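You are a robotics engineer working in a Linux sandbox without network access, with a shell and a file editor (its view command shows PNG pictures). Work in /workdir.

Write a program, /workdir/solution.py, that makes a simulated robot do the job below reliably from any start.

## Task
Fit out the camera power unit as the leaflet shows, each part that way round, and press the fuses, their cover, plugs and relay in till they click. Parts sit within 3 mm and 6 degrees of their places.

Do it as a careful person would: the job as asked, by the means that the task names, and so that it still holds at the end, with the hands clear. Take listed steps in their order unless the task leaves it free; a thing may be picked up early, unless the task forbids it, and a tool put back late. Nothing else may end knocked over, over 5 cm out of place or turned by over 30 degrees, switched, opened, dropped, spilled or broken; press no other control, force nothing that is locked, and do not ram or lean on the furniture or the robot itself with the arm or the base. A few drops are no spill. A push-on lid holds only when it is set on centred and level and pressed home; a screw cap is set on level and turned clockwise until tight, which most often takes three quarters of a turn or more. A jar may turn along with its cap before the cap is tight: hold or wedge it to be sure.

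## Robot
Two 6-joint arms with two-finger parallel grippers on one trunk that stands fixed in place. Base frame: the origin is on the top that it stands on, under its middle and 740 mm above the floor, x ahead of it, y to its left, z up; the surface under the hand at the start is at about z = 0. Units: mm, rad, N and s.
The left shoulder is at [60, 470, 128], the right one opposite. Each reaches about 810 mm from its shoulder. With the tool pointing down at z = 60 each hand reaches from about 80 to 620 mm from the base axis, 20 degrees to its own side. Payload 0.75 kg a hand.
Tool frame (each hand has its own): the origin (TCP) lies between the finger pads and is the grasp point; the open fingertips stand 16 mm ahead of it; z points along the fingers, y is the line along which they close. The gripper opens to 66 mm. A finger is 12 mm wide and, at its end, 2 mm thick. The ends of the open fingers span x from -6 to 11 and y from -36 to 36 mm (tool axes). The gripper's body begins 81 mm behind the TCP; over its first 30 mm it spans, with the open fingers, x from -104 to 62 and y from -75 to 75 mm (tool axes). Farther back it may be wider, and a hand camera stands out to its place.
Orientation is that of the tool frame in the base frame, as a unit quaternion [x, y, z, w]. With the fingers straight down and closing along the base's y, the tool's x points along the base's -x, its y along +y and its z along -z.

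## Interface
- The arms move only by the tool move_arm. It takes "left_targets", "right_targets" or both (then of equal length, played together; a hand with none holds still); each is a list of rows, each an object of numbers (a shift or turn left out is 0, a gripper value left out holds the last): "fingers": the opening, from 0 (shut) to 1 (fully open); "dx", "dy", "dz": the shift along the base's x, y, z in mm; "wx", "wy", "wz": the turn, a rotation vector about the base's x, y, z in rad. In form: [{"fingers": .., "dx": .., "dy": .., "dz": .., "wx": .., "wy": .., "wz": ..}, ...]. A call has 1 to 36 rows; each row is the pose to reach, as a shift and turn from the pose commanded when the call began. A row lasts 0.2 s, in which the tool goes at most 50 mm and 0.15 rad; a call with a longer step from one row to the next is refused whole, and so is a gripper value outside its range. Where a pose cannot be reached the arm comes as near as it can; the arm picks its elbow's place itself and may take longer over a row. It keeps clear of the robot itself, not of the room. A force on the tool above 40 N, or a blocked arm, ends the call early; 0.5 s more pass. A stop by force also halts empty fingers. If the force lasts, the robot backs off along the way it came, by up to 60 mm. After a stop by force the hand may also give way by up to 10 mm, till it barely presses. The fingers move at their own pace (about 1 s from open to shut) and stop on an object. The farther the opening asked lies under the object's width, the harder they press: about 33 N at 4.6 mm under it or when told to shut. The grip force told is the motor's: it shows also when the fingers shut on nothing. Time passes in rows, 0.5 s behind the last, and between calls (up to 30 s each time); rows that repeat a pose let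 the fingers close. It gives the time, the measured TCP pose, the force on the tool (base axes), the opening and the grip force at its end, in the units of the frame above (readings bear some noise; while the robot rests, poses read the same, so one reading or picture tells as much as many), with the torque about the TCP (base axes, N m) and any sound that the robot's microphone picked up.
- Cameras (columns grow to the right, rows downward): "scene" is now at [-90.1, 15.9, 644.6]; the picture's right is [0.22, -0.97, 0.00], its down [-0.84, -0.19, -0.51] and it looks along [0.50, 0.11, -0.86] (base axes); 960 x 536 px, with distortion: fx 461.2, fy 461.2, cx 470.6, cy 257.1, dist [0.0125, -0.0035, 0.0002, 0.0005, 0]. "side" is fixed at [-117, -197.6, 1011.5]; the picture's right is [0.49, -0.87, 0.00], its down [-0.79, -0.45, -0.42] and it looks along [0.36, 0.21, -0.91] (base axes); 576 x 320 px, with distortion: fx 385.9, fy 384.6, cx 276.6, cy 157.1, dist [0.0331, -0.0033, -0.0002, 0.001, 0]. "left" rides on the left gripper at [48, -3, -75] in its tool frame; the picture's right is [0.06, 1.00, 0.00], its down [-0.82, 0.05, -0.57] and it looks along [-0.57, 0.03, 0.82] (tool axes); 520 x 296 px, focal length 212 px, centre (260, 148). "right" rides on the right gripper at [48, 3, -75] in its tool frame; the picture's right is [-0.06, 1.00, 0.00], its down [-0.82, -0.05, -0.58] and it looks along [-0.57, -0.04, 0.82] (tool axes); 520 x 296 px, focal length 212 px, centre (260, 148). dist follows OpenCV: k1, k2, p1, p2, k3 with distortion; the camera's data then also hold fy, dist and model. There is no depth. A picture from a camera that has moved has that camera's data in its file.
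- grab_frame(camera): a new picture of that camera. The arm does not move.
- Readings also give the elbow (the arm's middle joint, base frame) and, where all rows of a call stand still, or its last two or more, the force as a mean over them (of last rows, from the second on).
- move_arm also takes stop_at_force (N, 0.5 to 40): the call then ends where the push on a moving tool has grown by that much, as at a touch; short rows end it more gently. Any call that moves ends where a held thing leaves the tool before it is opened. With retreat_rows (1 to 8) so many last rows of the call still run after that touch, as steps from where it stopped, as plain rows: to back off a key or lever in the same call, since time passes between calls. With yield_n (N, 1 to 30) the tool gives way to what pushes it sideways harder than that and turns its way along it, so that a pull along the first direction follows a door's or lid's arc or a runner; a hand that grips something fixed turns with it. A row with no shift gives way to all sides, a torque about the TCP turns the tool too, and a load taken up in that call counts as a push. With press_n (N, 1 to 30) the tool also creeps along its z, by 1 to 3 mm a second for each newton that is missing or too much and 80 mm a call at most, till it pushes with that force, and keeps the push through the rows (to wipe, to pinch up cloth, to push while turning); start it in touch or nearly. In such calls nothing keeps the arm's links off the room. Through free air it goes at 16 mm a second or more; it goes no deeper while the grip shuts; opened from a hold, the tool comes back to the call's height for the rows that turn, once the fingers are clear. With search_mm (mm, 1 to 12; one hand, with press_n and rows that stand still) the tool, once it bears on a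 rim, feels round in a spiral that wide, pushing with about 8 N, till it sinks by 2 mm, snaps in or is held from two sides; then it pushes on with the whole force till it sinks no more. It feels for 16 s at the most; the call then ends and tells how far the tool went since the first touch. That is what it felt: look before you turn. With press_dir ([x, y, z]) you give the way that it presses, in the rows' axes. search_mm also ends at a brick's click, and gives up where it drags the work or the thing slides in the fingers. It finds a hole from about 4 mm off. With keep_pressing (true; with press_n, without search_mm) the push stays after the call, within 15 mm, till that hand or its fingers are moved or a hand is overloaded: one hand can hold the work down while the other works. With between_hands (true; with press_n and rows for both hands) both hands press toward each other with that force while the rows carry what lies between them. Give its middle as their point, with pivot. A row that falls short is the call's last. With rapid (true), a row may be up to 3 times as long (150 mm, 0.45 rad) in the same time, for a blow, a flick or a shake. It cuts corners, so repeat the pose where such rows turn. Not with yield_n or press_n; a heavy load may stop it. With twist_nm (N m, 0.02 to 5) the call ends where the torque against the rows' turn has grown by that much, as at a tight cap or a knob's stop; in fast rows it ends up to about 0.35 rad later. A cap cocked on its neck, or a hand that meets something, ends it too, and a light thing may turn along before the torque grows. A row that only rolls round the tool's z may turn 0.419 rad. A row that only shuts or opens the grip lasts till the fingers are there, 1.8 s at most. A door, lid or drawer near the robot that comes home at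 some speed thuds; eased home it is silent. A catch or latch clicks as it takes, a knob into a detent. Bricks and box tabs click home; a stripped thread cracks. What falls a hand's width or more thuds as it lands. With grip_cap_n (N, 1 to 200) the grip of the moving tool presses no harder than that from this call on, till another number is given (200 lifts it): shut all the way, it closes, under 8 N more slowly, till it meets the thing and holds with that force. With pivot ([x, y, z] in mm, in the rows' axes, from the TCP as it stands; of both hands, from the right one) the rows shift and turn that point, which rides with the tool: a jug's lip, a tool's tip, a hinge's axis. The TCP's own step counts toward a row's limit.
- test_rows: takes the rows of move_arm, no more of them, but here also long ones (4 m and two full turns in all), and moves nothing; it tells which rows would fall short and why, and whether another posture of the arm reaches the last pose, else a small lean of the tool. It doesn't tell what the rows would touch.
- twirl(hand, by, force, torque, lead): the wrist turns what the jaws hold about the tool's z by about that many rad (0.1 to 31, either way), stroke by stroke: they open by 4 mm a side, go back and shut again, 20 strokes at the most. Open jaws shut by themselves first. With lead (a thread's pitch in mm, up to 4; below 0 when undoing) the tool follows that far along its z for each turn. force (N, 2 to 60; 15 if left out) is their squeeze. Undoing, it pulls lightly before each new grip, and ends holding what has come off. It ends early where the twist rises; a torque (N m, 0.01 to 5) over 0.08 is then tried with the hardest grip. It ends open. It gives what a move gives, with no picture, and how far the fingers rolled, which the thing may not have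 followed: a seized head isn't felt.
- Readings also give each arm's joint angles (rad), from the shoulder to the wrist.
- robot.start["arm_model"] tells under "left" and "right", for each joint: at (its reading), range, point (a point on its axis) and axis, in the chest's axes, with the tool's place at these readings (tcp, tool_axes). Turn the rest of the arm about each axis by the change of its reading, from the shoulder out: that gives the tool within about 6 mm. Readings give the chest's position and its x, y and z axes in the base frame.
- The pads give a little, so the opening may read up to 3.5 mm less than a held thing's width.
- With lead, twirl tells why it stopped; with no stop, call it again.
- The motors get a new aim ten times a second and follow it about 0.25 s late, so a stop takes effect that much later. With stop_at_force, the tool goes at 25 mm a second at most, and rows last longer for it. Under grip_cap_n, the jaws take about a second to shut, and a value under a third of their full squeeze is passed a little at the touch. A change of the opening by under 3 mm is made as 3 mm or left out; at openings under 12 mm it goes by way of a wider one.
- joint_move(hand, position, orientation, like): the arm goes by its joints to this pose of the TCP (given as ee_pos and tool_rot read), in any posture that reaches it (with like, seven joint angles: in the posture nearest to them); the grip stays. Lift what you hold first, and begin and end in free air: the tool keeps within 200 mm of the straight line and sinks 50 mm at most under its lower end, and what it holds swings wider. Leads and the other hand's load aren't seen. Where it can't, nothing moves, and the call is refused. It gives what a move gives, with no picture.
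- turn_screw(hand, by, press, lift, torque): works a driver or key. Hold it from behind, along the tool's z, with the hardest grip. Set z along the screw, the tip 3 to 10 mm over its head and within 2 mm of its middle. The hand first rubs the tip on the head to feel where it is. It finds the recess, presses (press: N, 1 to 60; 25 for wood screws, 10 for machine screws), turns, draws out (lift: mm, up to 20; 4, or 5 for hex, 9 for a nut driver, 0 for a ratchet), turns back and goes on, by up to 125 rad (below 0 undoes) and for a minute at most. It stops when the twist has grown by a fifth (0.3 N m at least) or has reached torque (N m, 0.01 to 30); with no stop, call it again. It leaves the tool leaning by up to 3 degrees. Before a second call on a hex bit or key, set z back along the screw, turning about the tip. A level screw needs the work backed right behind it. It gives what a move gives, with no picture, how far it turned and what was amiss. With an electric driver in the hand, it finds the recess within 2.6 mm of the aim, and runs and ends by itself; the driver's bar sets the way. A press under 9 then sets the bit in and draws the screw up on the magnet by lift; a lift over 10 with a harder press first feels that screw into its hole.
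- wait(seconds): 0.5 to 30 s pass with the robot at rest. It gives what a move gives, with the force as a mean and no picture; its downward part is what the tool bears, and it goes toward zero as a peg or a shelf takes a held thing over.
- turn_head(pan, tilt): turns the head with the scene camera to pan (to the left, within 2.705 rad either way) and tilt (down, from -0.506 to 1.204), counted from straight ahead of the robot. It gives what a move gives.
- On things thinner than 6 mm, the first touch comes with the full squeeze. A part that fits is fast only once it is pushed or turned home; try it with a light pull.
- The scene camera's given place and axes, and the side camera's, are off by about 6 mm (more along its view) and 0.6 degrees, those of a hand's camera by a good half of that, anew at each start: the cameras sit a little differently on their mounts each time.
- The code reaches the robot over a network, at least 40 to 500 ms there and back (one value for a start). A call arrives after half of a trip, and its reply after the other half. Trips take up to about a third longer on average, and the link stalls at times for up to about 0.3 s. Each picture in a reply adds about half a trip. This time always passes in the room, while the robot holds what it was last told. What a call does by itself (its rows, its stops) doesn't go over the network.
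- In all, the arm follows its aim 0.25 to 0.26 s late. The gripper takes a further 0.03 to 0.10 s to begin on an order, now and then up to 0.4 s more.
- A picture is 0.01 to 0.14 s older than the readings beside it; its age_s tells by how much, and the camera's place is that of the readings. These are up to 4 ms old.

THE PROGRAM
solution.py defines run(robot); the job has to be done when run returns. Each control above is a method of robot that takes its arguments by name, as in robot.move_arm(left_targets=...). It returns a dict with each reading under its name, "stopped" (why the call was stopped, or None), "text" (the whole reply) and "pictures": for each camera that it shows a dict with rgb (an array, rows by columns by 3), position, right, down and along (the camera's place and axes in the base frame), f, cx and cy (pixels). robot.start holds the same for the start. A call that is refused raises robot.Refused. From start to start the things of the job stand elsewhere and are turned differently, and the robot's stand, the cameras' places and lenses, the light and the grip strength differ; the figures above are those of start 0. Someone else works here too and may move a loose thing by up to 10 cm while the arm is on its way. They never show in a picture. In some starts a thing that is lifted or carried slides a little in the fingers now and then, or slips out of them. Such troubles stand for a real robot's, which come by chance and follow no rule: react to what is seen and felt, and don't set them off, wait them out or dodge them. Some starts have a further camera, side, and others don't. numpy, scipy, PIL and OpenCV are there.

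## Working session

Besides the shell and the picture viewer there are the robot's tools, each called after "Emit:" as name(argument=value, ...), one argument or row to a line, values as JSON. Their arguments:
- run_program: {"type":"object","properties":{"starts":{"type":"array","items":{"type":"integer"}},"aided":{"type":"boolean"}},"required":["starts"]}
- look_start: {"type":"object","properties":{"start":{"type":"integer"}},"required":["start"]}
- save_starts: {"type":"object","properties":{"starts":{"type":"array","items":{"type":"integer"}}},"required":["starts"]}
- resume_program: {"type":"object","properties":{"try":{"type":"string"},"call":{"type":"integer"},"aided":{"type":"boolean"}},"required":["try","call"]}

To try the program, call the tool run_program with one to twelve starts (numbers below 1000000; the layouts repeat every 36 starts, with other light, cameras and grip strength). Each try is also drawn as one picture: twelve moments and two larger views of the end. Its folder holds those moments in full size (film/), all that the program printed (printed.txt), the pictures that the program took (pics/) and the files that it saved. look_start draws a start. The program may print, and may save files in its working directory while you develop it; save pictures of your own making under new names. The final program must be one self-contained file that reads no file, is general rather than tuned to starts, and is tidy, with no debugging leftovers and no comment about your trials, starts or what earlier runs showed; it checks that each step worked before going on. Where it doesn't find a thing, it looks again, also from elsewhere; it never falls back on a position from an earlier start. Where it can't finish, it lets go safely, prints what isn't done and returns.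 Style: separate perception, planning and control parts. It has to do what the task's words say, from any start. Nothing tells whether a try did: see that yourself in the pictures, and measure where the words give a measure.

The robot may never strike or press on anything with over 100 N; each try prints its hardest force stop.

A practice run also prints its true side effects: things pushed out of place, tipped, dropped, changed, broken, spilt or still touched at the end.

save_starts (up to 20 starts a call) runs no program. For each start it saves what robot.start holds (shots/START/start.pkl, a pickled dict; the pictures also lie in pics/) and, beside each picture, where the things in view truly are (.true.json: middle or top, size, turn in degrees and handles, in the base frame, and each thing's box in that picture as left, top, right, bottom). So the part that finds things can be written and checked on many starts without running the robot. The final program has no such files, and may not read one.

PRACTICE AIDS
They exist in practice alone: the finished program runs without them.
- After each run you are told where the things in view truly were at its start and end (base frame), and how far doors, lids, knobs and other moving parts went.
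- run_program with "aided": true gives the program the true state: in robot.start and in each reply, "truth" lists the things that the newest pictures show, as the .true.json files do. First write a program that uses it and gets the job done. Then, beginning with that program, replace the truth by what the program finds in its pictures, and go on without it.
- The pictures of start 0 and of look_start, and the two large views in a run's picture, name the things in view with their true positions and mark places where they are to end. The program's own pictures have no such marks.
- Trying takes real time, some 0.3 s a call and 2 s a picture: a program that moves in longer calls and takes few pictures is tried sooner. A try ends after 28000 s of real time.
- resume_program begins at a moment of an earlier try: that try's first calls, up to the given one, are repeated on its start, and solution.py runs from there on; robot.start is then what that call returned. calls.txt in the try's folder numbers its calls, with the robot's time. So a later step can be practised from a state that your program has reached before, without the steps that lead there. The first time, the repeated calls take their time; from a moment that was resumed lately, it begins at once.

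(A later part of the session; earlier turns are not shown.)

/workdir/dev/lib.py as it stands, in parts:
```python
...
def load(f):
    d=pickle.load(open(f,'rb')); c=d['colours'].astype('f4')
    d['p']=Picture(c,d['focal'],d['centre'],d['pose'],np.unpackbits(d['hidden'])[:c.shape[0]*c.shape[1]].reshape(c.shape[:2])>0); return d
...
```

Emit:
run_program(
  starts=[251,1009,5023,17041,40087,90121,123457,250013,404041,612347,777781,999331],
)

```text
start 251: the program ran to its end; ended at 1752 s after 755 calls; force stops 0; side effects: none; picture: runs/049_start251/film.png
truly, at the start (base frame, mm): supply module middle [90.0, 308.0, 17.0], turned 121.0 degrees; backup battery middle [275.0, 363.0, 26.0], turned 69.0 degrees; purple fuse middle [344.0, -208.0, 3.0], turned -21.0 degrees; pink fuse middle [407.0, -121.0, 3.0], turned -6.0 degrees; orange fuse middle [80.0, -136.0, 3.0], turned -108.0 degrees; red fuse middle [422.0, 239.0, 3.0], turned -55.0 degrees; output plug middle [471.0, -156.0, 6.0], turned 90.0 degrees; output plug middle [310.0, -14.0, 12.0], turned 80.0 degrees; output plug middle [212.0, -221.0, 6.0], turned -156.0 degrees; output plug middle [122.0, 46.0, 6.0], turned 77.0 degrees; blue relay middle [415.0, 55.0, 14.0], turned -150.0 degrees; fuse cover middle [409.0, 410.0, 14.0], turned -116.0 degrees; fuse stand middle [299.0, -79.0, 8.0], turned -93.0 degrees; power unit chassis middle [263.0, 150.0, 11.0], turned -90.0 degrees; leaflet middle [587.0, 150.0, 133.0], turned -90.0 degrees; sealing ring middle [330.0, -326.0, 18.0], turned -90.0 degrees
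truly, at the end (base frame, mm): supply module middle [319.0, 210.0, 23.0], turned -90.0 degrees; backup battery middle [319.0, 91.0, 32.0], turned -90.0 degrees; purple fuse middle [247.0, 241.0, 22.0], turned -91.0 degrees; pink fuse middle [247.0, 207.0, 22.0], turned -90.0 degrees; orange fuse middle [247.0, 173.0, 22.0], turned 90.0 degrees; red fuse middle [247.0, 139.0, 22.0], turned -89.0 degrees; output plug middle [197.0, 241.0, 24.0], turned 90.0 degrees; output plug middle [197.0, 139.0, 24.0], turned 90.0 degrees; output plug middle [197.0, 173.0, 24.0], turned 90.0 degrees; output plug middle [197.0, 207.0, 24.0], turned 90.0 degrees; blue relay middle [233.0, 74.0, 31.0], turned 179.0 degrees; fuse cover middle [247.0, 190.0, 24.0], turned -90.0 degrees; diode ring middle [330.0, -414.0, 19.0], turned -90.0 degrees; power board middle [246.0, -414.0, 21.0], turned -90.0 degrees; ribbed parts board middle [288.0, -370.0, 8.0], turned -90.0 degrees; sealing ring middle [330.0, -326.0, 18.0], turned -90.0 degrees
All parts are fitted.

start 1009: the program ran to its end; ended at 1760 s after 814 calls; force stops 0; side effects: none; picture: runs/049_start1009/film.png
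truly, at the start (base frame, mm): supply module middle [250.0, 389.0, 17.0], turned 155.0 degrees; backup battery middle [125.0, 2.0, 26.0], turned 4.0 degrees; purple fuse middle [481.0, -242.0, 3.0], turned 131.0 degrees; pink fuse middle [249.0, -210.0, 6.0], turned -84.0 degrees; orange fuse middle [361.0, -206.0, 6.0], turned 1.0 degrees; red fuse middle [424.0, -159.0, 3.0], turned -32.0 degrees; output plug middle [182.0, -187.0, 6.0], turned -123.0 degrees; output plug middle [99.0, -121.0, 6.0], turned -77.0 degrees; output plug middle [163.0, -130.0, 6.0], turned -87.0 degrees; output plug middle [523.0, -204.0, 6.0], turned 21.0 degrees; blue relay middle [503.0, 165.0, 14.0], turned 144.0 degrees; fuse cover middle [419.0, 331.0, 14.0], turned -70.0 degrees; fuse stand middle [302.0, -126.0, 8.0], turned -91.0 degrees; power unit chassis middle [313.0, 100.0, 11.0], turned -90.0 degrees; sealing ring middle [380.0, -376.0, 18.0], turned -90.0 degrees; sensor board middle [296.0, -376.0, 23.0], turned -90.0 degrees
truly, at the end (base frame, mm): supply module middle [370.0, 160.0, 23.0], turned -90.0 degrees; backup battery middle [369.0, 40.0, 32.0], turned -90.0 degrees; purple fuse middle [297.0, 191.0, 22.0], turned -90.0 degrees; pink fuse middle [297.0, 157.0, 22.0], turned 89.0 degrees; orange fuse middle [297.0, 123.0, 22.0], turned 90.0 degrees; red fuse middle [297.0, 89.0, 22.0], turned -90.0 degrees; output plug middle [247.0, 123.0, 24.0], turned 90.0 degrees; output plug middle [247.0, 89.0, 24.0], turned 90.0 degrees; output plug middle [247.0, 157.0, 24.0], turned 89.0 degrees; output plug middle [247.0, 191.0, 24.0], turned 90.0 degrees; blue relay middle [283.0, 24.0, 31.0], turned 180.0 degrees; fuse cover middle [297.0, 140.0, 24.0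], turned -90.0 degrees; power board middle [296.0, -464.0, 21.0], turned -90.0 degrees; diode ring middle [380.0, -464.0, 19.0], turned -90.0 degrees; sensor board middle [296.0, -376.0, 23.0], turned -90.0 degrees; ribbed parts board middle [338.0, -420.0, 8.0], turned -90.0 degrees
All parts are fitted.

start 5023: the program ran to its end; ended at 1654 s after 809 calls; force stops 1, the hardest at 49 N; side effects: none; picture: runs/049_start5023/film.png
truly, at the start (base frame, mm): supply module middle [295.0, 393.0, 17.0], turned 79.0 degrees; backup battery middle [434.0, 283.0, 26.0], turned -168.0 degrees; purple fuse middle [281.0, -258.0, 3.0], turned 71.0 degrees; pink fuse middle [388.0, -169.0, 3.0], turned 134.0 degrees; orange fuse middle [262.0, -303.0, 3.0], turned -40.0 degrees; red fuse middle [146.0, -68.0, 3.0], turned 25.0 degrees; output plug middle [171.0, 188.0, 6.0], turned 14.0 degrees; output plug middle [109.0, -195.0, 6.0], turned 31.0 degrees; output plug middle [173.0, 13.0, 6.0], turned -95.0 degrees; output plug middle [149.0, 50.0, 6.0], turned -114.0 degrees; blue relay middle [476.0, 143.0, 14.0], turned -67.0 degrees; fuse cover middle [476.0, 433.0, 14.0], turned 97.0 degrees; power unit chassis middle [313.0, 100.0, 11.0], turned -90.0 degrees; fuse stand middle [278.0, -145.0, 8.0], turned -90.0 degrees; leaflet middle [637.0, 100.0, 133.0], turned -90.0 degrees; sensor board middle [296.0, -376.0, 23.0], turned -90.0 degrees
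truly, at the end (base frame, mm): supply module middle [369.0, 160.0, 23.0], turned -90.0 degrees; backup battery middle [368.0, 41.0, 32.0], turned -90.0 degrees; purple fuse middle [297.0, 192.0, 22.0], turned -90.0 degrees; pink fuse middle [297.0, 158.0, 22.0], turned -91.0 degrees; orange fuse middle [297.0, 124.0, 22.0], turned -91.0 degrees; red fuse middle [297.0, 90.0, 22.0], turned -91.0 degrees; output plug middle [247.0, 192.0, 24.0], turned 90.0 degrees; output plug middle [247.0, 158.0, 24.0], turned 89.0 degrees; output plug middle [247.0, 90.0, 24.0], turned 90.0 degrees; output plug middle [247.0, 124.0, 24.0], turned 90.0 degrees; blue relay middle [282.0, 25.0, 31.0], turned 180.0 degrees; fuse cover middle [297.0, 141.0, 24.0], turned 90.0 degrees; power board middle [296.0, -464.0, 21.0], turned -90.0 degrees; diode ring middle [380.0, -464.0, 19.0], turned -90.0 degrees; sensor board middle [296.0, -376.0, 23.0], turned -90.0 degrees; ribbed parts board middle [338.0, -420.0, 8.0], turned -90.0 degrees
All parts are fitted.

start 17041: the program ran to its end; ended at 2014 s after 932 calls; force stops 0; side effects: none; picture: runs/049_start17041/film.png
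truly, at the start (base frame, mm): supply module middle [45.0, 310.0, 17.0], turned -86.0 degrees; backup battery middle [272.0, 303.0, 26.0], turned -18.0 degrees; purple fuse middle [160.0, -237.0, 3.0], turned 150.0 degrees; pink fuse middle [210.0, -183.0, 3.0], turned 90.0 degrees; orange fuse middle [138.0, -32.0, 3.0], turned -165.0 degrees; red fuse middle [220.0, -134.0, 3.0], turned 26.0 degrees; output plug middle [158.0, 13.0, 6.0], turned -115.0 degrees; output plug middle [443.0, 9.0, 6.0], turned 27.0 degrees; output plug middle [80.0, -72.0, 6.0], turned 43.0 degrees; output plug middle [381.0, -59.0, 9.0], turned 69.0 degrees; blue relay middle [374.0, 278.0, 14.0], turned -84.0 degrees; fuse cover middle [412.0, 380.0, 14.0], turned -157.0 degrees; fuse stand middle [315.0, -131.0, 8.0], turned -92.0 degrees; power unit chassis middle [313.0, 100.0, 11.0], turned -90.0 degrees; leaflet middle [591.0, 96.0, 133.0], turned -88.0 degrees; sensor board middle [296.0, -376.0, 23.0], turned -90.0 degrees
truly, at the end (base frame, mm): supply module middle [369.0, 160.0, 23.0], turned -90.0 degrees; backup battery middle [368.0, 41.0, 32.0], turned -90.0 degrees; purple fuse middle [297.0, 191.0, 22.0], turned -90.0 degrees; pink fuse middle [297.0, 157.0, 22.0], turned -90.0 degrees; orange fuse middle [297.0, 123.0, 22.0], turned -91.0 degrees; red fuse middle [297.0, 89.0, 22.0], turned -90.0 degrees; output plug middle [247.0, 191.0, 24.0], turned 90.0 degrees; output plug middle [247.0, 89.0, 24.0], turned 89.0 degrees; output plug middle [247.0, 157.0, 24.0], turned 90.0 degrees; output plug middle [247.0, 123.0, 24.0], turned 90.0 degrees; blue relay middle [283.0, 24.0, 31.0], turned 179.0 degrees; fuse cover middle [297.0, 140.0, 24.0], turned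 90.0 degrees; power board middle [296.0, -464.0, 21.0], turned -90.0 degrees; diode ring middle [380.0, -464.0, 19.0], turned -90.0 degrees; sensor board middle [296.0, -376.0, 23.0], turned -90.0 degrees; ribbed parts board middle [338.0, -420.0, 8.0], turned -90.0 degrees
All parts are fitted.

start 40087: the program ran to its end; ended at 1942 s after 853 calls; force stops 1, the hardest at 48 N; side effects: none; picture: runs/049_start40087/film.png
truly, at the start (base frame, mm): supply module middle [296.0, 392.0, 17.0], turned 79.0 degrees; backup battery middle [434.0, 283.0, 26.0], turned -168.0 degrees; purple fuse middle [281.0, -258.0, 3.0], turned 71.0 degrees; pink fuse middle [388.0, -169.0, 3.0], turned 134.0 degrees; orange fuse middle [261.0, -303.0, 3.0], turned -40.0 degrees; red fuse middle [146.0, -68.0, 3.0], turned 25.0 degrees; output plug middle [171.0, 188.0, 6.0], turned 14.0 degrees; output plug middle [109.0, -195.0, 6.0], turned 31.0 degrees; output plug middle [173.0, 13.0, 6.0], turned -95.0 degrees; output plug middle [149.0, 49.0, 6.0], turned -114.0 degrees; blue relay middle [476.0, 143.0, 14.0], turned -67.0 degrees; fuse cover middle [476.0, 433.0, 14.0], turned 97.0 degrees; diode ring middle [380.0, -464.0, 19.0], turned -90.0 degrees; sealing ring middle [380.0, -376.0, 18.0], turned -90.0 degrees; power board middle [296.0, -464.0, 21.0], turned -90.0 degrees; ribbed parts board middle [338.0, -420.0, 8.0], turned -90.0 degrees
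truly, at the end (base frame, mm): supply module middle [370.0, 160.0, 23.0], turned -90.0 degrees; backup battery middle [369.0, 41.0, 32.0], turned -90.0 degrees; purple fuse middle [297.0, 191.0, 22.0], turned -90.0 degrees; pink fuse middle [297.0, 157.0, 22.0], turned -91.0 degrees; orange fuse middle [297.0, 123.0, 22.0], turned -91.0 degrees; red fuse middle [298.0, 89.0, 22.0], turned -90.0 degrees; output plug middle [247.0, 191.0, 24.0], turned 90.0 degrees; output plug middle [247.0, 157.0, 24.0], turned 90.0 degrees; output plug middle [248.0, 89.0, 24.0], turned 89.0 degrees; output plug middle [247.0, 123.0, 24.0], turned 89.0 degrees; blue relay middle [283.0, 24.0, 31.0], turned -1.0 degrees; fuse cover middle [297.0, 140.0, 24.0], turned 90.0 degrees; power board middle [296.0, -464.0, 21.0], turned -90.0 degrees; diode ring middle [380.0, -464.0, 19.0], turned -90.0 degrees; sensor board middle [296.0, -376.0, 23.0], turned -90.0 degrees; ribbed parts board middle [338.0, -420.0, 8.0], turned -90.0 degrees
All parts are fitted.

start 90121: the program ran to its end; ended at 1625 s after 817 calls; force stops 0; side effects: none; picture: runs/049_start90121/film.png
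truly, at the start (base frame, mm): supply module middle [45.0, 310.0, 17.0], turned -86.0 degrees; backup battery middle [272.0, 303.0, 26.0], turned -19.0 degrees; purple fuse middle [160.0, -237.0, 3.0], turned 150.0 degrees; pink fuse middle [210.0, -183.0, 3.0], turned 90.0 degrees; orange fuse middle [138.0, -32.0, 3.0], turned -165.0 degrees; red fuse middle [220.0, -134.0, 3.0], turned 26.0 degrees; output plug middle [158.0, 13.0, 6.0], turned -115.0 degrees; output plug middle [443.0, 9.0, 6.0], turned 27.0 degrees; output plug middle [80.0, -73.0, 6.0], turned 43.0 degrees; output plug middle [381.0, -59.0, 9.0], turned 68.0 degrees; blue relay middle [374.0, 278.0, 14.0], turned -84.0 degrees; fuse cover middle [412.0, 380.0, 14.0], turned -157.0 degrees; fuse stand middle [315.0, -131.0, 8.0], turned -92.0 degrees; power unit chassis middle [313.0, 100.0, 11.0], turned -90.0 degrees; sensor board middle [296.0, -376.0, 23.0], turned -90.0 degrees; sealing ring middle [380.0, -376.0, 18.0], turned -90.0 degrees
truly, at the end (base frame, mm): supply module middle [369.0, 160.0, 23.0], turned -90.0 degrees; backup battery middle [370.0, 40.0, 32.0], turned -90.0 degrees; purple fuse middle [297.0, 191.0, 22.0], turned -90.0 degrees; pink fuse middle [297.0, 157.0, 22.0], turned -91.0 degrees; orange fuse middle [297.0, 123.0, 22.0], turned -90.0 degrees; red fuse middle [297.0, 89.0, 22.0], turned -90.0 degrees; output plug middle [247.0, 191.0, 24.0], turned 90.0 degrees; output plug middle [247.0, 89.0, 24.0], turned 90.0 degrees; output plug middle [247.0, 157.0, 24.0], turned 89.0 degrees; output plug middle [247.0, 123.0, 24.0], turned 90.0 degrees; blue relay middle [283.0, 24.0, 31.0], turned 180.0 degrees; fuse cover middle [297.0, 140.0, 24.0],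 turned 90.0 degrees; power board middle [296.0, -464.0, 21.0], turned -90.0 degrees; diode ring middle [380.0, -464.0, 19.0], turned -90.0 degrees; sensor board middle [296.0, -376.0, 23.0], turned -90.0 degrees; ribbed parts board middle [338.0, -420.0, 8.0], turned -90.0 degrees
All parts are fitted.

start 123457: the program ran to its end; ended at 1918 s after 875 calls; force stops 0; side effects: none; picture: runs/049_start123457/film.png
truly, at the start (base frame, mm): supply module middle [45.0, 310.0, 17.0], turned -86.0 degrees; backup battery middle [272.0, 303.0, 26.0], turned -18.0 degrees; purple fuse middle [160.0, -237.0, 3.0], turned 150.0 degrees; pink fuse middle [210.0, -183.0, 3.0], turned 90.0 degrees; orange fuse middle [138.0, -32.0, 3.0], turned -165.0 degrees; red fuse middle [220.0, -134.0, 3.0], turned 26.0 degrees; output plug middle [158.0, 13.0, 6.0], turned -115.0 degrees; output plug middle [443.0, 9.0, 6.0], turned 27.0 degrees; output plug middle [80.0, -72.0, 6.0], turned 43.0 degrees; output plug middle [381.0, -59.0, 9.0], turned 69.0 degrees; blue relay middle [374.0, 278.0, 14.0], turned -84.0 degrees; fuse cover middle [412.0, 380.0, 14.0], turned -157.0 degrees; fuse stand middle [315.0, -131.0, 8.0], turned -92.0 degrees; power unit chassis middle [313.0, 100.0, 11.0], turned -90.0 degrees; leaflet middle [591.0, 96.0, 133.0], turned -88.0 degrees; sensor board middle [296.0, -376.0, 23.0], turned -90.0 degrees
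truly, at the end (base frame, mm): supply module middle [369.0, 160.0, 23.0], turned -90.0 degrees; backup battery middle [369.0, 41.0, 32.0], turned -90.0 degrees; purple fuse middle [297.0, 191.0, 22.0], turned -89.0 degrees; pink fuse middle [297.0, 157.0, 22.0], turned 90.0 degrees; orange fuse middle [297.0, 123.0, 22.0], turned 90.0 degrees; red fuse middle [297.0, 89.0, 22.0], turned 90.0 degrees; output plug middle [247.0, 191.0, 24.0], turned 90.0 degrees; output plug middle [247.0, 89.0, 24.0], turned 90.0 degrees; output plug middle [247.0, 157.0, 24.0], turned 89.0 degrees; output plug middle [247.0, 123.0, 24.0], turned 90.0 degrees; blue relay middle [283.0, 24.0, 31.0], turned 179.0 degrees; fuse cover middle [297.0, 140.0, 24.0], turned -90.0 degrees; power board middle [296.0, -464.0, 21.0], turned -90.0 degrees; sensor board middle [296.0, -376.0, 23.0], turned -90.0 degrees; diode ring middle [380.0, -464.0, 19.0], turned -90.0 degrees; ribbed parts board middle [338.0, -420.0, 8.0], turned -90.0 degrees
All parts are fitted.

start 250013: the program ran to its end; ended at 2037 s after 808 calls; force stops 0; side effects: none; picture: runs/049_start250013/film.png
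truly, at the start (base frame, mm): supply module middle [73.0, 271.0, 17.0], turned -39.0 degrees; backup battery middle [349.0, 306.0, 26.0], turned 137.0 degrees; purple fuse middle [192.0, -67.0, 3.0], turned -12.0 degrees; pink fuse middle [229.0, -276.0, 3.0], turned -177.0 degrees; orange fuse middle [440.0, -32.0, 3.0], turned -94.0 degrees; red fuse middle [497.0, 104.0, 3.0], turned 28.0 degrees; output plug middle [184.0, -166.0, 6.0], turned 26.0 degrees; output plug middle [426.0, -83.0, 6.0], turned -174.0 degrees; output plug middle [334.0, -259.0, 6.0], turned 32.0 degrees; output plug middle [394.0, -266.0, 6.0], turned 83.0 degrees; blue relay middle [138.0, 2.0, 14.0], turned -166.0 degrees; fuse cover middle [259.0, 467.0, 14.0], turned 9.0 degrees; power unit chassis middle [313.0, 100.0, 11.0], turned -90.0 degrees; fuse stand middle [278.0, -145.0, 8.0], turned -90.0 degrees; sensor board middle [296.0, -376.0, 23.0], turned -90.0 degrees; sealing ring middle [380.0, -376.0, 18.0], turned -90.0 degrees
truly, at the end (base frame, mm): supply module middle [369.0, 161.0, 23.0], turned -90.0 degrees; backup battery middle [369.0, 40.0, 32.0], turned -90.0 degrees; purple fuse middle [297.0, 191.0, 22.0], turned -90.0 degrees; pink fuse middle [297.0, 157.0, 22.0], turned -91.0 degrees; orange fuse middle [297.0, 123.0, 22.0], turned -90.0 degrees; red fuse middle [297.0, 89.0, 22.0], turned -90.0 degrees; output plug middle [247.0, 191.0, 24.0], turned 90.0 degrees; output plug middle [247.0, 123.0, 24.0], turned 90.0 degrees; output plug middle [247.0, 157.0, 24.0], turned 90.0 degrees; output plug middle [247.0, 89.0, 24.0], turned 90.0 degrees; blue relay middle [283.0, 24.0, 31.0], turned 178.0 degrees; fuse cover middle [297.0, 140.0, 24.0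], turned -90.0 degrees; power board middle [296.0, -464.0, 21.0], turned -90.0 degrees; diode ring middle [380.0, -464.0, 19.0], turned -90.0 degrees; sensor board middle [296.0, -376.0, 23.0], turned -90.0 degrees; ribbed parts board middle [338.0, -420.0, 8.0], turned -90.0 degrees
All parts are fitted.

start 404041: the program ran to its end; ended at 1824 s after 800 calls; force stops 0; side effects: none; picture: runs/049_start404041/film.png
truly, at the start (base frame, mm): supply module middle [45.0, 310.0, 17.0], turned -86.0 degrees; backup battery middle [272.0, 303.0, 26.0], turned -19.0 degrees; purple fuse middle [160.0, -237.0, 3.0], turned 150.0 degrees; pink fuse middle [210.0, -183.0, 3.0], turned 90.0 degrees; orange fuse middle [138.0, -32.0, 3.0], turned -165.0 degrees; red fuse middle [220.0, -134.0, 3.0], turned 26.0 degrees; output plug middle [158.0, 13.0, 6.0], turned -115.0 degrees; output plug middle [443.0, 9.0, 6.0], turned 27.0 degrees; output plug middle [80.0, -73.0, 6.0], turned 43.0 degrees; output plug middle [381.0, -59.0, 9.0], turned 68.0 degrees; blue relay middle [374.0, 278.0, 14.0], turned -84.0 degrees; fuse cover middle [412.0, 380.0, 14.0], turned -157.0 degrees; fuse stand middle [315.0, -131.0, 8.0], turned -92.0 degrees; power unit chassis middle [313.0, 100.0, 11.0], turned -90.0 degrees; leaflet middle [591.0, 95.0, 133.0], turned -88.0 degrees; sensor board middle [296.0, -376.0, 23.0], turned -90.0 degrees
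truly, at the end (base frame, mm): supply module middle [369.0, 160.0, 23.0], turned -90.0 degrees; backup battery middle [369.0, 41.0, 32.0], turned -90.0 degrees; purple fuse middle [297.0, 191.0, 22.0], turned -91.0 degrees; pink fuse middle [297.0, 157.0, 22.0], turned -91.0 degrees; orange fuse middle [297.0, 123.0, 22.0], turned 90.0 degrees; red fuse middle [297.0, 89.0, 22.0], turned -91.0 degrees; output plug middle [247.0, 191.0, 24.0], turned 90.0 degrees; output plug middle [247.0, 123.0, 24.0], turned 90.0 degrees; output plug middle [247.0, 157.0, 24.0], turned 89.0 degrees; output plug middle [247.0, 89.0, 24.0], turned 89.0 degrees; blue relay middle [283.0, 24.0, 31.0], turned 180.0 degrees; fuse cover middle [297.0, 140.0, 24.0], turned -90.0 degrees; power board middle [296.0, -464.0, 21.0], turned -90.0 degrees; diode ring middle [380.0, -464.0, 19.0], turned -90.0 degrees; sensor board middle [296.0, -376.0, 23.0], turned -90.0 degrees; ribbed parts board middle [338.0, -420.0, 8.0], turned -90.0 degrees
All parts are fitted.

start 612347: the program ran to its end; ended at 1896 s after 849 calls; force stops 0; side effects: none; picture: runs/049_start612347/film.png
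truly, at the start (base frame, mm): supply module middle [296.0, 312.0, 17.0], turned 152.0 degrees; backup battery middle [480.0, 195.0, 26.0], turned -81.0 degrees; purple fuse middle [123.0, -145.0, 3.0], turned 7.0 degrees; pink fuse middle [470.0, -242.0, 3.0], turned 142.0 degrees; orange fuse middle [329.0, -175.0, 8.0], turned 1.0 degrees; red fuse middle [134.0, 14.0, 3.0], turned -65.0 degrees; output plug middle [169.0, 173.0, 6.0], turned -134.0 degrees; output plug middle [273.0, -91.0, 12.0], turned -14.0 degrees; output plug middle [400.0, -128.0, 6.0], turned 50.0 degrees; output plug middle [486.0, -52.0, 6.0], turned -164.0 degrees; blue relay middle [307.0, -297.0, 14.0], turned -86.0 degrees; fuse cover middle [576.0, 346.0, 14.0], turned -12.0 degrees; fuse stand middle [272.0, -151.0, 8.0], turned -89.0 degrees; power unit chassis middle [313.0, 100.0, 11.0], turned -90.0 degrees; sensor board middle [296.0, -376.0, 23.0], turned -90.0 degrees; sealing ring middle [380.0, -376.0, 18.0], turned -90.0 degrees
truly, at the end (base frame, mm): supply module middle [369.0, 160.0, 23.0], turned -90.0 degrees; backup battery middle [369.0, 41.0, 32.0], turned -90.0 degrees; purple fuse middle [297.0, 191.0, 22.0], turned -90.0 degrees; pink fuse middle [297.0, 157.0, 22.0], turned 90.0 degrees; orange fuse middle [297.0, 123.0, 22.0], turned -90.0 degrees; red fuse middle [297.0, 89.0, 22.0], turned 90.0 degrees; output plug middle [247.0, 123.0, 24.0], turned 89.0 degrees; output plug middle [247.0, 89.0, 24.0], turned 90.0 degrees; output plug middle [247.0, 191.0, 24.0], turned 90.0 degrees; output plug middle [247.0, 157.0, 24.0], turned 89.0 degrees; blue relay middle [283.0, 24.0, 31.0], turned 180.0 degrees; fuse cover middle [297.0, 140.0, 24.0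], turned 90.0 degrees; power board middle [296.0, -464.0, 21.0], turned -90.0 degrees; diode ring middle [380.0, -464.0, 19.0], turned -90.0 degrees; sensor board middle [296.0, -376.0, 23.0], turned -90.0 degrees; ribbed parts board middle [338.0, -420.0, 8.0], turned -90.0 degrees
All parts are fitted.

start 777781: the program ran to its end; ended at 1793 s after 805 calls; force stops 0; side effects: none; picture: runs/049_start777781/film.png
truly, at the start (base frame, mm): supply module middle [250.0, 389.0, 17.0], turned 155.0 degrees; backup battery middle [125.0, 2.0, 26.0], turned 4.0 degrees; purple fuse middle [481.0, -242.0, 3.0], turned 131.0 degrees; pink fuse middle [249.0, -210.0, 6.0], turned -84.0 degrees; orange fuse middle [361.0, -206.0, 6.0], turned 1.0 degrees; red fuse middle [424.0, -159.0, 3.0], turned -32.0 degrees; output plug middle [182.0, -187.0, 6.0], turned -123.0 degrees; output plug middle [99.0, -121.0, 6.0], turned -77.0 degrees; output plug middle [163.0, -130.0, 6.0], turned -87.0 degrees; output plug middle [523.0, -204.0, 6.0], turned 21.0 degrees; blue relay middle [503.0, 165.0, 14.0], turned 144.0 degrees; fuse cover middle [419.0, 331.0, 14.0], turned -70.0 degrees; power unit chassis middle [313.0, 100.0, 11.0], turned -90.0 degrees; fuse stand middle [302.0, -126.0, 8.0], turned -91.0 degrees; sensor board middle [296.0, -376.0, 23.0], turned -90.0 degrees; leaflet middle [637.0, 100.0, 133.0], turned -90.0 degrees
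truly, at the end (base frame, mm): supply module middle [370.0, 160.0, 23.0], turned -90.0 degrees; backup battery middle [369.0, 41.0, 32.0], turned -90.0 degrees; purple fuse middle [297.0, 191.0, 22.0], turned -91.0 degrees; pink fuse middle [297.0, 157.0, 22.0], turned -91.0 degrees; orange fuse middle [297.0, 123.0, 22.0], turned -90.0 degrees; red fuse middle [297.0, 89.0, 22.0], turned -90.0 degrees; output plug middle [247.0, 123.0, 24.0], turned 90.0 degrees; output plug middle [247.0, 89.0, 24.0], turned 89.0 degrees; output plug middle [247.0, 157.0, 24.0], turned 89.0 degrees; output plug middle [247.0, 191.0, 24.0], turned 90.0 degrees; blue relay middle [283.0, 24.0, 31.0], turned 180.0 degrees; fuse cover middle [297.0, 140.0, 24.0], turned 90.0 degrees; power board middle [296.0, -464.0, 21.0], turned -90.0 degrees; diode ring middle [380.0, -464.0, 19.0], turned -90.0 degrees; sensor board middle [296.0, -376.0, 23.0], turned -90.0 degrees; ribbed parts board middle [338.0, -420.0, 8.0], turned -90.0 degrees
All parts are fitted.

start 999331: the program ran to its end; ended at 2203 s after 1053 calls; force stops 0; side effects: none; picture: runs/049_start999331/film.png
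truly, at the start (base frame, mm): supply module middle [120.0, 273.0, 17.0], turned -107.0 degrees; backup battery middle [418.0, 314.0, 26.0], turned 23.0 degrees; purple fuse middle [318.0, -47.0, 3.0], turned -178.0 degrees; pink fuse middle [367.0, -101.0, 3.0], turned 95.0 degrees; orange fuse middle [191.0, -191.0, 3.0], turned 163.0 degrees; red fuse middle [192.0, -317.0, 3.0], turned -138.0 degrees; output plug middle [419.0, -73.0, 6.0], turned 25.0 degrees; output plug middle [371.0, -62.0, 6.0], turned -26.0 degrees; output plug middle [127.0, -70.0, 6.0], turned 47.0 degrees; output plug middle [265.0, -96.0, 12.0], turned 70.0 degrees; blue relay middle [132.0, -234.0, 14.0], turned -174.0 degrees; fuse cover middle [311.0, 426.0, 14.0], turned -41.0 degrees; fuse stand middle [258.0, -150.0, 8.0], turned -88.0 degrees; power unit chassis middle [313.0, 100.0, 11.0], turned -90.0 degrees; leaflet middle [637.0, 100.0, 133.0], turned -90.0 degrees; sensor board middle [296.0, -376.0, 23.0], turned -90.0 degrees
truly, at the end (base frame, mm): supply module middle [369.0, 161.0, 23.0], turned -90.0 degrees; backup battery middle [370.0, 40.0, 32.0], turned -90.0 degrees; purple fuse middle [297.0, 191.0, 22.0], turned -90.0 degrees; pink fuse middle [297.0, 157.0, 22.0], turned -90.0 degrees; orange fuse middle [297.0, 123.0, 22.0], turned -90.0 degrees; red fuse middle [297.0, 89.0, 22.0], turned -90.0 degrees; output plug middle [247.0, 191.0, 24.0], turned 90.0 degrees; output plug middle [247.0, 157.0, 24.0], turned 87.0 degrees; output plug middle [247.0, 123.0, 24.0], turned 90.0 degrees; output plug middle [247.0, 89.0, 24.0], turned 90.0 degrees; blue relay middle [283.0, 24.0, 31.0], turned 180.0 degrees; fuse cover middle [297.0, 140.0, 24.0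], turned -90.0 degrees; power board middle [296.0, -464.0, 21.0], turned -90.0 degrees; diode ring middle [380.0, -464.0, 19.0], turned -90.0 degrees; sensor board middle [296.0, -376.0, 23.0], turned -90.0 degrees; ribbed parts board middle [338.0, -420.0, 8.0], turned -90.0 degrees
All parts are fitted.
```

```bash
cd /workdir; ls runs/049_start40087/pics | tail -60 | grep png | tr '\n' ' '; cat src/44_parts.py; grep -n -i "relay" src/*.py
```

```text
799_left.png 802_left.png 808_left.png 811_left.png 813_left.png 824_left.png 826_left.png 828_left.png 837_left.png 842_left.png 846_scene.png 848_scene.png 850_left.png 852_left.png 855_left.png 857_left.png 863_left.png 866_left.png 868_left.png 876_left.png 881_left.png 891_left.png 894_left.png 896_left.png 898_left.png 900_left.png 902_left.png 904_left.png 906_left.png 908_left.png 

def resting_poses(kind, degrees, every_way):
    """Poses over the origin in which a part may rest, so many degrees apart: every way up, or in the likeliest way."""
    ends = [(end, 360 // kind.ways_round) for end in (np.eye(4), DOWN)]
    sides = [(turn(1, np.pi / 2) @ turn(2, way * np.pi / 2), 360) for way in range(4 // kind.ways_round)]
    ways = sides + ends if every_way else sides[:1] if kind.small else ends[:1]
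    return [resting(kind.shape, turn(2, yaw * DEG) @ way) for way, span in ways for yaw in range(0, span, degrees)]


def crossing(pictures, points):
    """Where the cameras' lines of sight to these points come closest to each other."""
    normal, wanted = np.eye(3) * 1e-3, np.mean(points, axis=0) * 1e-3
    for picture, point in zip(pictures, points):
        ray = unit(point - picture.pose[:3, 3])
        normal, wanted = normal + np.eye(3) - np.outer(ray, ray), wanted + point - ray * (ray @ point)
    return np.linalg.solve(normal, wanted)


def likeness(picture, shape, pose):
    """How well the fine detail round a thing agrees with its drawing, from -1 to 1."""
    pixel, depth = picture.project(apply(pose, shape.centre))
    span = np.linalg.norm(shape.size) * picture.focal / max(depth, 50)
    zoom = min(2.0, 110 / span)
    view = picture.crop(pixel, int(0.6 * span * zoom) + 6, zoom)
    size = len(view.hidden)
    depth, drawing = view.render(shape, pose, np.indices((size, size))[::-1].reshape(2, -1).T)
    mask = (cv2.dilate(np.isfinite(depth).reshape(size, size).astype("u1"), np.ones((7, 7))) > 0)
    mask &= cv2.dilate(view.hidden.astype("u1"), np.ones((5, 5))) == 0
    drawing = cv2.GaussianBlur(drawing.reshape(size, size, 3).astype("f4"), (0, 0), 0.6 * max(1, zoom))
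    seen, drawn = (np.tanh((image - cv2.GaussianBlur(image, (0, 0), 3.5))[mask] / 14).ravel()
                   for image in (view.colours, drawing))
    return float(seen @ drawn / (np.linalg.norm(seen) * np.linalg.norm(drawn) + 1e-6))


def recognise(pictures, part):
    """Finds a part that rests on the table near where it is thought to be, in pictures from several sides.

    Gives its pose or None, and whether that clearly beats any pose that would be fitted another way round.
    """
    kind, shape = part.kind, part.shape
    place = shift(*part.centre[:2], max(0.0, lowest_point(shape, part.pose)))
    guesses = [place @ guess for guess in resting_poses(kind, 15 if kind.small else 8, kind.small and not kind.thin)]
    matches = list(zip(*(match_looks(picture, shape, guesses, 16) for picture in pictures)))
    starts = []
    for match in sorted(matches, key=lambda match: -sum(score for score, _ in match)):
        centres = [apply(pose, shape.centre) for _, pose in match]
        pose = shift(*(crossing(pictures, centres) - centres[0])) @ match[0][1]
        if all(np.linalg.norm(step_between(other, pose)[3:]) > 0.5 for other in starts):
            starts.append(pose)
        if len(starts) == 4:
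            break

    prior = belief(5, [0.12, 0.12, 0.2] if kind.small else [0.01, 0.01, 0.1])

    def judge(start):
        fit = fit_edges(pictures, shape, start, prior, (5, 4, 3, 2, 2) if kind.small else (10, 8, 6, 4, 3, 2, 2))
        sunk = max(0.0, -3 - lowest_point(shape, fit.pose))
        return np.mean([clearness(picture, shape, fit.pose) for picture in pictures]) - 0.08 * sunk, fit

    def best():
        return max(options, key=lambda option: option[0])

    options = [judge(start) for start in starts]
    for _ in range(0 if kind.small else 3):
        fit = best()[1]
        options += [judge(moved(fit.pose, sign * np.array(step))) for sign in (-1, 1)
                    for step in ((4, 0, 0, 0, 0, 0), (0, 4, 0, 0, 0, 0), (0, 0, 0, 0, 0, 0.2))]
        if np.linalg.norm(apply(best()[1].pose - fit.pose, shape.corners), axis=1).max() < 1.5:
            break
    pose = best()[1].pose
    options.append(judge(pose @ half_turn(shape, int(abs(pose[2, :3]).argmax()))))
    score, fit = best()
    alike = [fit.pose @ turn(2, 2 * np.pi * way / kind.ways_round) for way in range(kind.ways_round)]
    rivals = [other for other, rival in options
              if min(np.linalg.norm(step_between(pose, rival.pose)[3:]) for pose in alike) > 0.5]
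    lead, fit = score - max(rivals, default=0.0), fit_edges(pictures, kind.fine, fit.pose, prior, (2, 2))
    tint = np.mean([colour_match(picture, kind, fit.pose) for picture in pictures])
    trace("located", kind.name, "score", score, "lead", lead, "tint", tint, fit.share, fit.count, apply(fit.pose, shape.centre), fit.pose[2, :3], "was", part.centre)  #dev
    if score < (0.8 if kind.small else 0.6) or fit.share < 0.45 or tint < 0.03:
        return None, False
    return fit.pose, lead > (0.07 if score > 1.0 else 0.2)


def fit_closely(picture, shape, pose, shifts, turns, axes=np.eye(3)):
    """A fit of a part in front of other things, near a pose whose body is known to these deviations."""
    prior = held_at(belief(shifts, turns, axes), pose[:3, :3] @ (shape.low[0] + shape.high[0]) / 2)
    fit = fit_edges([picture], shape, pose, prior, (5, 4, 3, 2), edges_in_clutter)
    return fit_edges([picture], shape, fit.pose, prior, (2, 2), edges_as_seen, pose)


def evidence(picture, shape, pose):
    """How clearly the picture has the thing's edges at this pose, from -1 to 1."""
    each = edge_evidence(picture, shape, pose)
    return float(each.sum() / (len(each) + 5))


def clearness(picture, shape, pose):
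    return evidence(picture, shape, pose) + likeness(picture, shape, pose)


def marks_show(picture, shape, pose):
    """Whether the thing's vivid marks, such as its terminals, are where this pose has them."""
    chromas = tones(shape.colours)[:, 1:]
    vivid = np.linalg.norm(chromas, axis=1) > 0.5
    points = apply(pose, shape.low[vivid, None] + (shape.high - shape.low)[vivid, None] * INSIDE)
    seen = np.sum(tones(picture.sample(picture.project(points)[0]))[..., 1:] * unit(chromas[vivid, None]), axis=2)
    return np.sum((seen - 0.18) * picture.shows(points)) >= 0


def fit_rocked(picture, shape, seat, upright):
    """The pose of a fuse that stands loose in its slot: the upright one, unless a leaning one shows more clearly."""
    starts = [shift(z=4.6) @ seat @ turn(0, roll * DEG) @ turn(1, pitch * DEG)
              for roll in (-14, 0, 14) for pitch in ((-14, 0, 14) if roll else (-26, -14, 14, 26))]
    poses = [upright] + [fit_closely(picture, shape, start, [1, 1, 1], 0.06).pose for start in starts]
    return max(poses, key=lambda pose: clearness(picture, shape, pose) - 0.08 * (pose is not upright))


def fit_held(picture, tool, shape, held, doubt, slides):
    """How clearly a held part shows, and where: it lies flat on the pads, and may have made any of these slides."""
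    def attempt(slide, doubt, swing):
        start = shift(*slide) @ tool @ inverse(held)
        pose = fit_closely(picture, shape, start, [doubt, 0.4, doubt], [0.01, swing, 0.01], tool[:3, :3]).pose
        drift = np.linalg.norm(apply(pose, shape.centre) - apply(start, shape.centre))
        return evidence(picture, shape, pose) - 0.1 * max(0.0, drift - 1.5), pose

    still = attempt(np.zeros(3), doubt, 0.02)
    if still[0] >= 0.4:
        return still
    slid = max((attempt(slide, 1.0, 0.05) for slide in slides), key=lambda fit: fit[0])
    return slid if slid[0] > still[0] + 0.18 else still
src/10_geometry.py:1:"""Fits out the camera power unit: supply, battery, fuses, fuse cover, plugs and relay.
src/30_shapes.py:133:def relay_shape():
src/30_shapes.py:238:            part(Kind("relay", relay_shape(), 4, 18.0, 9.4, 3.0, 5.2), -30, -76, 13.0, 0)]
```

```bash
cd /workdir; sed -n 1,248p src/30_shapes.py | grep -n "" | sed -n '60,248p' | cut -d: -f2-
```

```text
    """The pose of a thing that rests on the table over the origin, turned like this."""
    pose = rotation @ shift(*-shape.centre)
    return shift(z=-lowest_point(shape, pose)) @ pose


def laid(shape, up):
    """The pose over the origin in which a thing rests with this axis up."""
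    return resting(shape, make_pose(rotation=Rotation.align_vectors([[0, 0, 1]], [up])[0].as_matrix()))


def upward(pose):
    """The axis of a thing that points up most nearly."""
    axis = int(abs(pose[2, :3]).argmax())
    return tuple(np.eye(3)[axis] * np.sign(pose[2, axis]))


def half_turn(shape, axis):
    """The half turn about one of a part's own axes that leaves its first box in place."""
    body = shift(*(shape.low[0] + shape.high[0]) / 2)
    return body @ turn(axis, np.pi) @ inverse(body)


def box(x, y, size_x, size_y, bottom, top, colour):
    return [((x - size_x / 2, y - size_y / 2, bottom), (x + size_x / 2, y + size_y / 2, top), colour)]


def pocket(x, y, size_x, size_y, wall, bottom, floor, top, colour):
    boxes = box(x, y, size_x, size_y, bottom, floor, np.multiply(colour, 0.85))
    for side in (-0.5, 0.5):
        boxes += box(x + side * (size_x + wall), y, wall, size_y + 2 * wall, bottom, top, colour)
        boxes += box(x, y + side * (size_y + wall), size_x, wall, bottom, top, colour)
    return boxes


CHANNELS = (91.0, 57.0, 23.0, -11.0)


def chassis_shape():
    board = 10.5
    boxes = pocket(0, 0, 194, 244, 3, 0, 5.6, 18, (222, 220, 210)) + box(-41, 0, 97.6, 229.6, 9, board, BOARD_GREEN)
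    boxes += pocket(56.1, 60, 52.7, 99.6, 4.1, 5, 6.3, 16, BLACK) + pocket(56.1, -60, 43.6, 97.4, 4.1, 5, 6.3, 16, BLACK)
    boxes += pocket(-30, -76, 28.7, 28.7, 3.5, board, 13.0, 22.4, BLACK)
    boxes += box(-28, 40, 3, 126, board, 22.6, BLACK) + box(-4, 40, 3, 126, board, 22.6, BLACK)
    boxes += box(-16, 40, 21, 124, board, 12.6, (35, 35, 35))
    ends = [103.0] + [y + side for y in CHANNELS for side in (3.1, -3.1)] + [-23.0]
    for left, right in zip(ends[::2], ends[1::2]):
        boxes += box(-16, (left + right) / 2, 21, left - right, board, 22.6, BLACK)
    for y, colour in zip(CHANNELS, FUSE_COLOURS.values()):
        boxes += box(-42, y, 12.9, 22.9, board, board + 0.1, colour)
        boxes += pocket(-66, y, 9.8, 15.1, 2.6, board, 12.6, 20.6, (95, 195, 105))
    return Shape(boxes, 3.6)


def stand_shape():
    boxes = box(0, 0, 110, 160, 0, 6, WOOD)
    return Shape(boxes + box(-32, 0, 28, 151, 6, 15, GREY) + box(32, 0, 18, 151, 6, 12.8, GREY))


def fuse_shape(colour):
    boxes = box(0, 0, 5, 19, 6.5, 19, colour) + box(0, 0, 5.1, 3.4, 11.9, 17.5, np.add(colour, WHITE) / 2)
    for side in (-1, 1):
        boxes += box(0, 4.6 * side, 0.8, 5, 0, 6.5, STEEL) + box(0, 7.1 * side, 1.8, 2.3, 19, 19.1, STEEL)
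    return Shape(boxes, 2.0)


def plug_shape():
    boxes = box(0, 0, 12, 15.5, 8.3, 22.2, GREEN) + box(0, 0, 9, 13.7, 0, 8.3, GREEN)
    for y in (-3.9, 3.9):
        boxes += box(0, y, 4.6, 5, 22.2, 22.3, (30, 30, 30))
        boxes += box(-4, y, 2.5, 4.6, 22.2, 23, ORANGE) + box(4, y, 2.5, 4.6, 22.2, 23, ORANGE)
    return Shape(boxes, 2.0)


def relay_shape():
    boxes = box(0, 0, 28, 28, 0, 36, BLUE) + box(0, 0, 28.1, 28.1, 12.3, 13.1, (15, 20, 40))
    return Shape(boxes + box(0, 0, 12.6, 12.6, 36, 36.1, WHITE), 2.5)


def supply_shape(fine):
    boxes = box(-7.3, 0, 84, 51.4, 0, 33.4, WHITE) + box(42, 0, 15, 51.4, 0, 15, WHITE) + box(42.5, 0, 12, 42, 15, 25.5, ORANGE)
    if not fine:
        return Shape(boxes + box(-7.3, 0, 75, 43, 33.4, 33.5, (175, 175, 172)), shade=0.35)
    for row, column in np.ndindex(8, 14):
        boxes += box(-43.3 + 5.32 * column + 2.7 * (row % 2), 19.9 - 5.68 * row, 3.1, 3.1, 33.4, 33.5, (50, 50, 50))
    return Shape(boxes, shade=0.35)


def battery_shape():
    boxes = box(0, 0, 97, 43, 0, 52, BLACK) + box(0, -21.5, 80, 0.2, 10, 42, WHITE)
    boxes += box(0, 0, 97.1, 43.1, 43.8, 44.6, (15, 15, 15))
    for y, colour in ((-12, RED), (12, BLUE)):
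        boxes += box(39.5, y, 12.5, 14, 52, 52.2, colour)
    return Shape(boxes)


def cover_shape():
    return Shape(box(0, 0, 133, 34, 0, 28, (104, 122, 138)), shade=0.08)


def leaflet_shape():
    """The sheet with its title and its nine pictures; it stands upright here and faces -x."""
    boxes = box(30, 0, 60, 420, 0, 298, PAPER)
    for y, width, bottom, top, grey in ((45, 286, 276, 294, 150), (126, 77, 198, 238, 90), (-18, 87, 185, 223, 190),
                                        (-115, 85, 185, 227, 160), (128, 80, 110, 155, 190), (-5, 80, 110, 155, 190),
                                        (-138, 80, 110, 155, 190), (148, 95, 10, 73, 190), (-5, 100, 23, 80, 100),
                                        (-136, 82, 12, 81, 110)):
        boxes += box(0, y, 0.2, width, bottom, top, (grey, grey, grey))
    return Shape(boxes)


CHASSIS, STAND, LEAFLET = chassis_shape(), stand_shape(), leaflet_shape()
LEAFLET_LEAN = turn(1, 27 * DEG)


@dataclass(eq=False)
class Kind:
    """A kind of part. It stands on z = 0 of its own frame, and the first box of its shape is what is gripped.

    Counted from its seat, it first meets the chassis at the height `rim`, sinks to `entry` with no push, and
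    may be let go under `catch`. It is spotted by the colour of its marker box, and measured by its fine shape.
    A hollow part is clear, so that pictures don't tell its open side.
    """
    name: str
    shape: Shape
    ways_round: int
    grip_depth: float
    rim: float
    entry: float
    catch: float
    clicks: bool = True
    marker: int = 0
    fine: Shape = None
    hollow: bool = False

    def __post_init__(self):
        self.fine = self.fine or self.shape
        self.small, self.thin = self.shape.size.max() < 50, self.shape.size.min() < 8
        self.colour = np.linalg.solve(OPPONENT, self.shape.colours[self.marker])


@dataclass(eq=False)
class Thing:
    shape: Shape
    pose: np.ndarray = None
    doubt: float = 0.0

    @property
    def centre(self):
        return apply(self.pose, self.shape.centre)


@dataclass(eq=False)
class Part(Thing):
    kind: Kind = None
    seat: np.ndarray = None
    seated: bool = False
    clicked: bool = False
    done: bool = False
    tumbled: bool = False
    last_seen: np.ndarray = None
    table_before: np.ndarray = None
    laid: np.ndarray = field(default_factory=lambda: np.eye(4))
    failed_picks: list = field(default_factory=list)


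def parts_in_order():
    """The leaflet's steps: each part with its seat in the chassis."""
    def part(kind, x, y, z, degrees):
        return Part(kind.shape, kind=kind, seat=shift(x, y, z) @ turn(2, degrees * DEG))

    supply = Kind("supply", supply_shape(False), 1, 18.0, 10.0, 0.0, 3.5, False, 2, supply_shape(True))
    plug = Kind("plug", plug_shape(), 2, 10.5, 7.5, 3.0, 4.6)
    fuses = [Kind(f"{name} fuse", fuse_shape(colour), 2, 7.0, 10.0, 3.0, 5.5) for name, colour in FUSE_COLOURS.items()]
    return [part(supply, 56.1, 60, 6, 90),
            part(Kind("battery", battery_shape(), 1, 22.0, 10.0, 0.0, 3.5, False), 56.1, -60, 6, -90),
            *(part(fuse, -16, y, 12.6, 90) for fuse, y in zip(fuses, CHANNELS)),
            part(Kind("fuse cover", cover_shape(), 2, 14.0, 12.1, 3.0, 6.2, hollow=True), -16, 40, 10.5, 90),
            *(part(plug, -66, y, 12.6, 0) for y in CHANNELS),
            part(Kind("relay", relay_shape(), 4, 18.0, 9.4, 3.0, 5.2), -30, -76, 13.0, 0)]


def fixtures():
    """The robot's post and the feet of its arms."""
    post = Shape(box(0, 0, 94, 56, 0, 45, BLACK) + box(0, 0, 56, 94, 0, 45, BLACK) + box(0, 0, 78, 78, 0, 60, BLACK)
                 + box(0, 0, 56, 56, 60, 110, BLACK) + box(-18, 0, 76, 44, 110, 200, BLACK)
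                 + box(-55, 0, 90, 44, 200, 340, BLACK))
    foot = Shape(box(0, 0, 205, 100, 0, 22, BLACK) + box(0, 0, 100, 205, 0, 22, BLACK) + box(0, 0, 160, 160, 0, 22, BLACK)
                 + box(-30, 0, 180, 110, 22, 85, BLACK))
    return [Thing(post, np.eye(4), 3.0), Thing(foot, shift(60, 470), 3.0), Thing(foot, shift(60, -470), 3.0)]
```

```bash
cd /workdir; grep -n -A32 "def judge" dev/devtools.py; grep -hi "relay" runs/0[0-4]*/printed.txt | grep -iE "judge|truth|true" | head -5; ls *.md notes* 2>/dev/null; python3 - <<'E'
import json
for n in (0,247):
    t=json.load(open(f'shots/{n}/pics/000_scene.true.json'))
    items=t if isinstance(t,list) else t.get('things',t)
    for it in items:
        if 'relay' in str(it): print(it)
E
ls runs/049_start40087/pics | grep png | tail -24 | tr '\n' ' '; tail -75 runs/049_start40087/calls.txt | grep -v move_arm | tr '\n' ';'
```

```text
55:def judge(robot):
56-    robot.turn_head(pan=0.1,tilt=0.98); T=robot.grab_frame(camera='scene').get('truth')
57-    if not T: return
58-    pickle.dump(T,open('keep/end.pkl','wb'))
59-    if not robot.chassis: return
60-    ch=robot.chassis[0]; C=shift(*ch['centre'][:2])@turn(2,ch['yaw']*DEG+np.pi/2); bad=[]
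61-    for p in parts_in_order():
62-        want=apply(C@p.seat,p.shape.centre); ts=[t for t in T if t['name']==NAMES.get(p.kind.name,p.kind.name)]
63-        if not ts: bad.append(p.kind.name+' unseen'); continue
64-        t=min(ts,key=lambda t:np.linalg.norm(np.array(t['centre'])-want)); off=np.array(t['centre'])-want
65-        yaw=t['yaw']-ch['yaw']; span=360/p.kind.ways_round; yaw=(yaw+span/2)%span-span/2
66-        if np.linalg.norm(off[:2])>2.5 or abs(off[2])>1.6 or t.get('tilt',0)>4 or abs(yaw)>4: bad.append('%s %s y%d t%d'%(p.kind.name,off.round(0),yaw,t.get('tilt',0)))
67-    trace('VERDICT','GOOD' if not bad else 'BAD %d: '%len(bad)+'; '.join(bad[:3]))
{'name': 'blue relay', 'centre': [167.0, 27.0, 14.0], 'size': [28.0, 28.0, 36.0], 'yaw': 30.0, 'tilt': 90, 'foot_top_z': [0.0, 28.0], 'box': [485, 310, 511, 343]}
{'name': 'blue relay', 'centre': [331.0, -62.0, 14.0], 'size': [28.0, 28.0, 36.0], 'yaw': -175.0, 'tilt': 90, 'foot_top_z': [0.0, 28.0], 'box': [648, 233, 677, 266]}
826_left.png 828_left.png 837_left.png 842_left.png 846_scene.png 848_scene.png 850_left.png 852_left.png 855_left.png 857_left.png 863_left.png 866_left.png 868_left.png 876_left.png 881_left.png 891_left.png 894_left.png 896_left.png 898_left.png 900_left.png 902_left.png 904_left.png 906_left.png 908_left.png 781 1788.5 s grab_frame;786 1798.8 s grab_frame;789 1810.2 s turn_head;790 1810.5 s grab_frame;791 1812.9 s turn_head;792 1813.2 s grab_frame;794 1820.4 s grab_frame;796 1826.4 s grab_frame;799 1837.6 s grab_frame;801 1844.2 s grab_frame;807 1853.4 s grab_frame;810 1867.8 s grab_frame;812 1870.1 s grab_frame;820 1881.3 s grab_frame;825 1891.3 s grab_frame;835 1906.7 s grab_frame;837 1910.3 s grab_frame;839 1915.0 s grab_frame;841 1919.2 s grab_frame;843 1921.9 s grab_frame;845 1924.2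 s grab_frame;847 1926.6 s grab_frame;849 1929.0 s grab_frame;851 1932.1 s grab_frame;
```

```bash
cd /workdir; python3 - <<'E'
from PIL import Image, ImageDraw
import glob
fs=sorted(glob.glob('runs/049_start40087/pics/*_left.png'),key=lambda f:int(f.split('/')[-1].split('_')[0]))[-18:]
W,H=390,222
im=Image.new('RGB',(W*4,H*4))
for i,f in enumerate(fs[:16]):
    p=Image.open(f).convert('RGB').resize((W,H)); ImageDraw.Draw(p).text((3,3),f.split('/')[-1],fill='yellow'); im.paste(p,(i%4*W,i//4*H))
im.save('/tmp/m.png')
E
```

```text
(no output)
```

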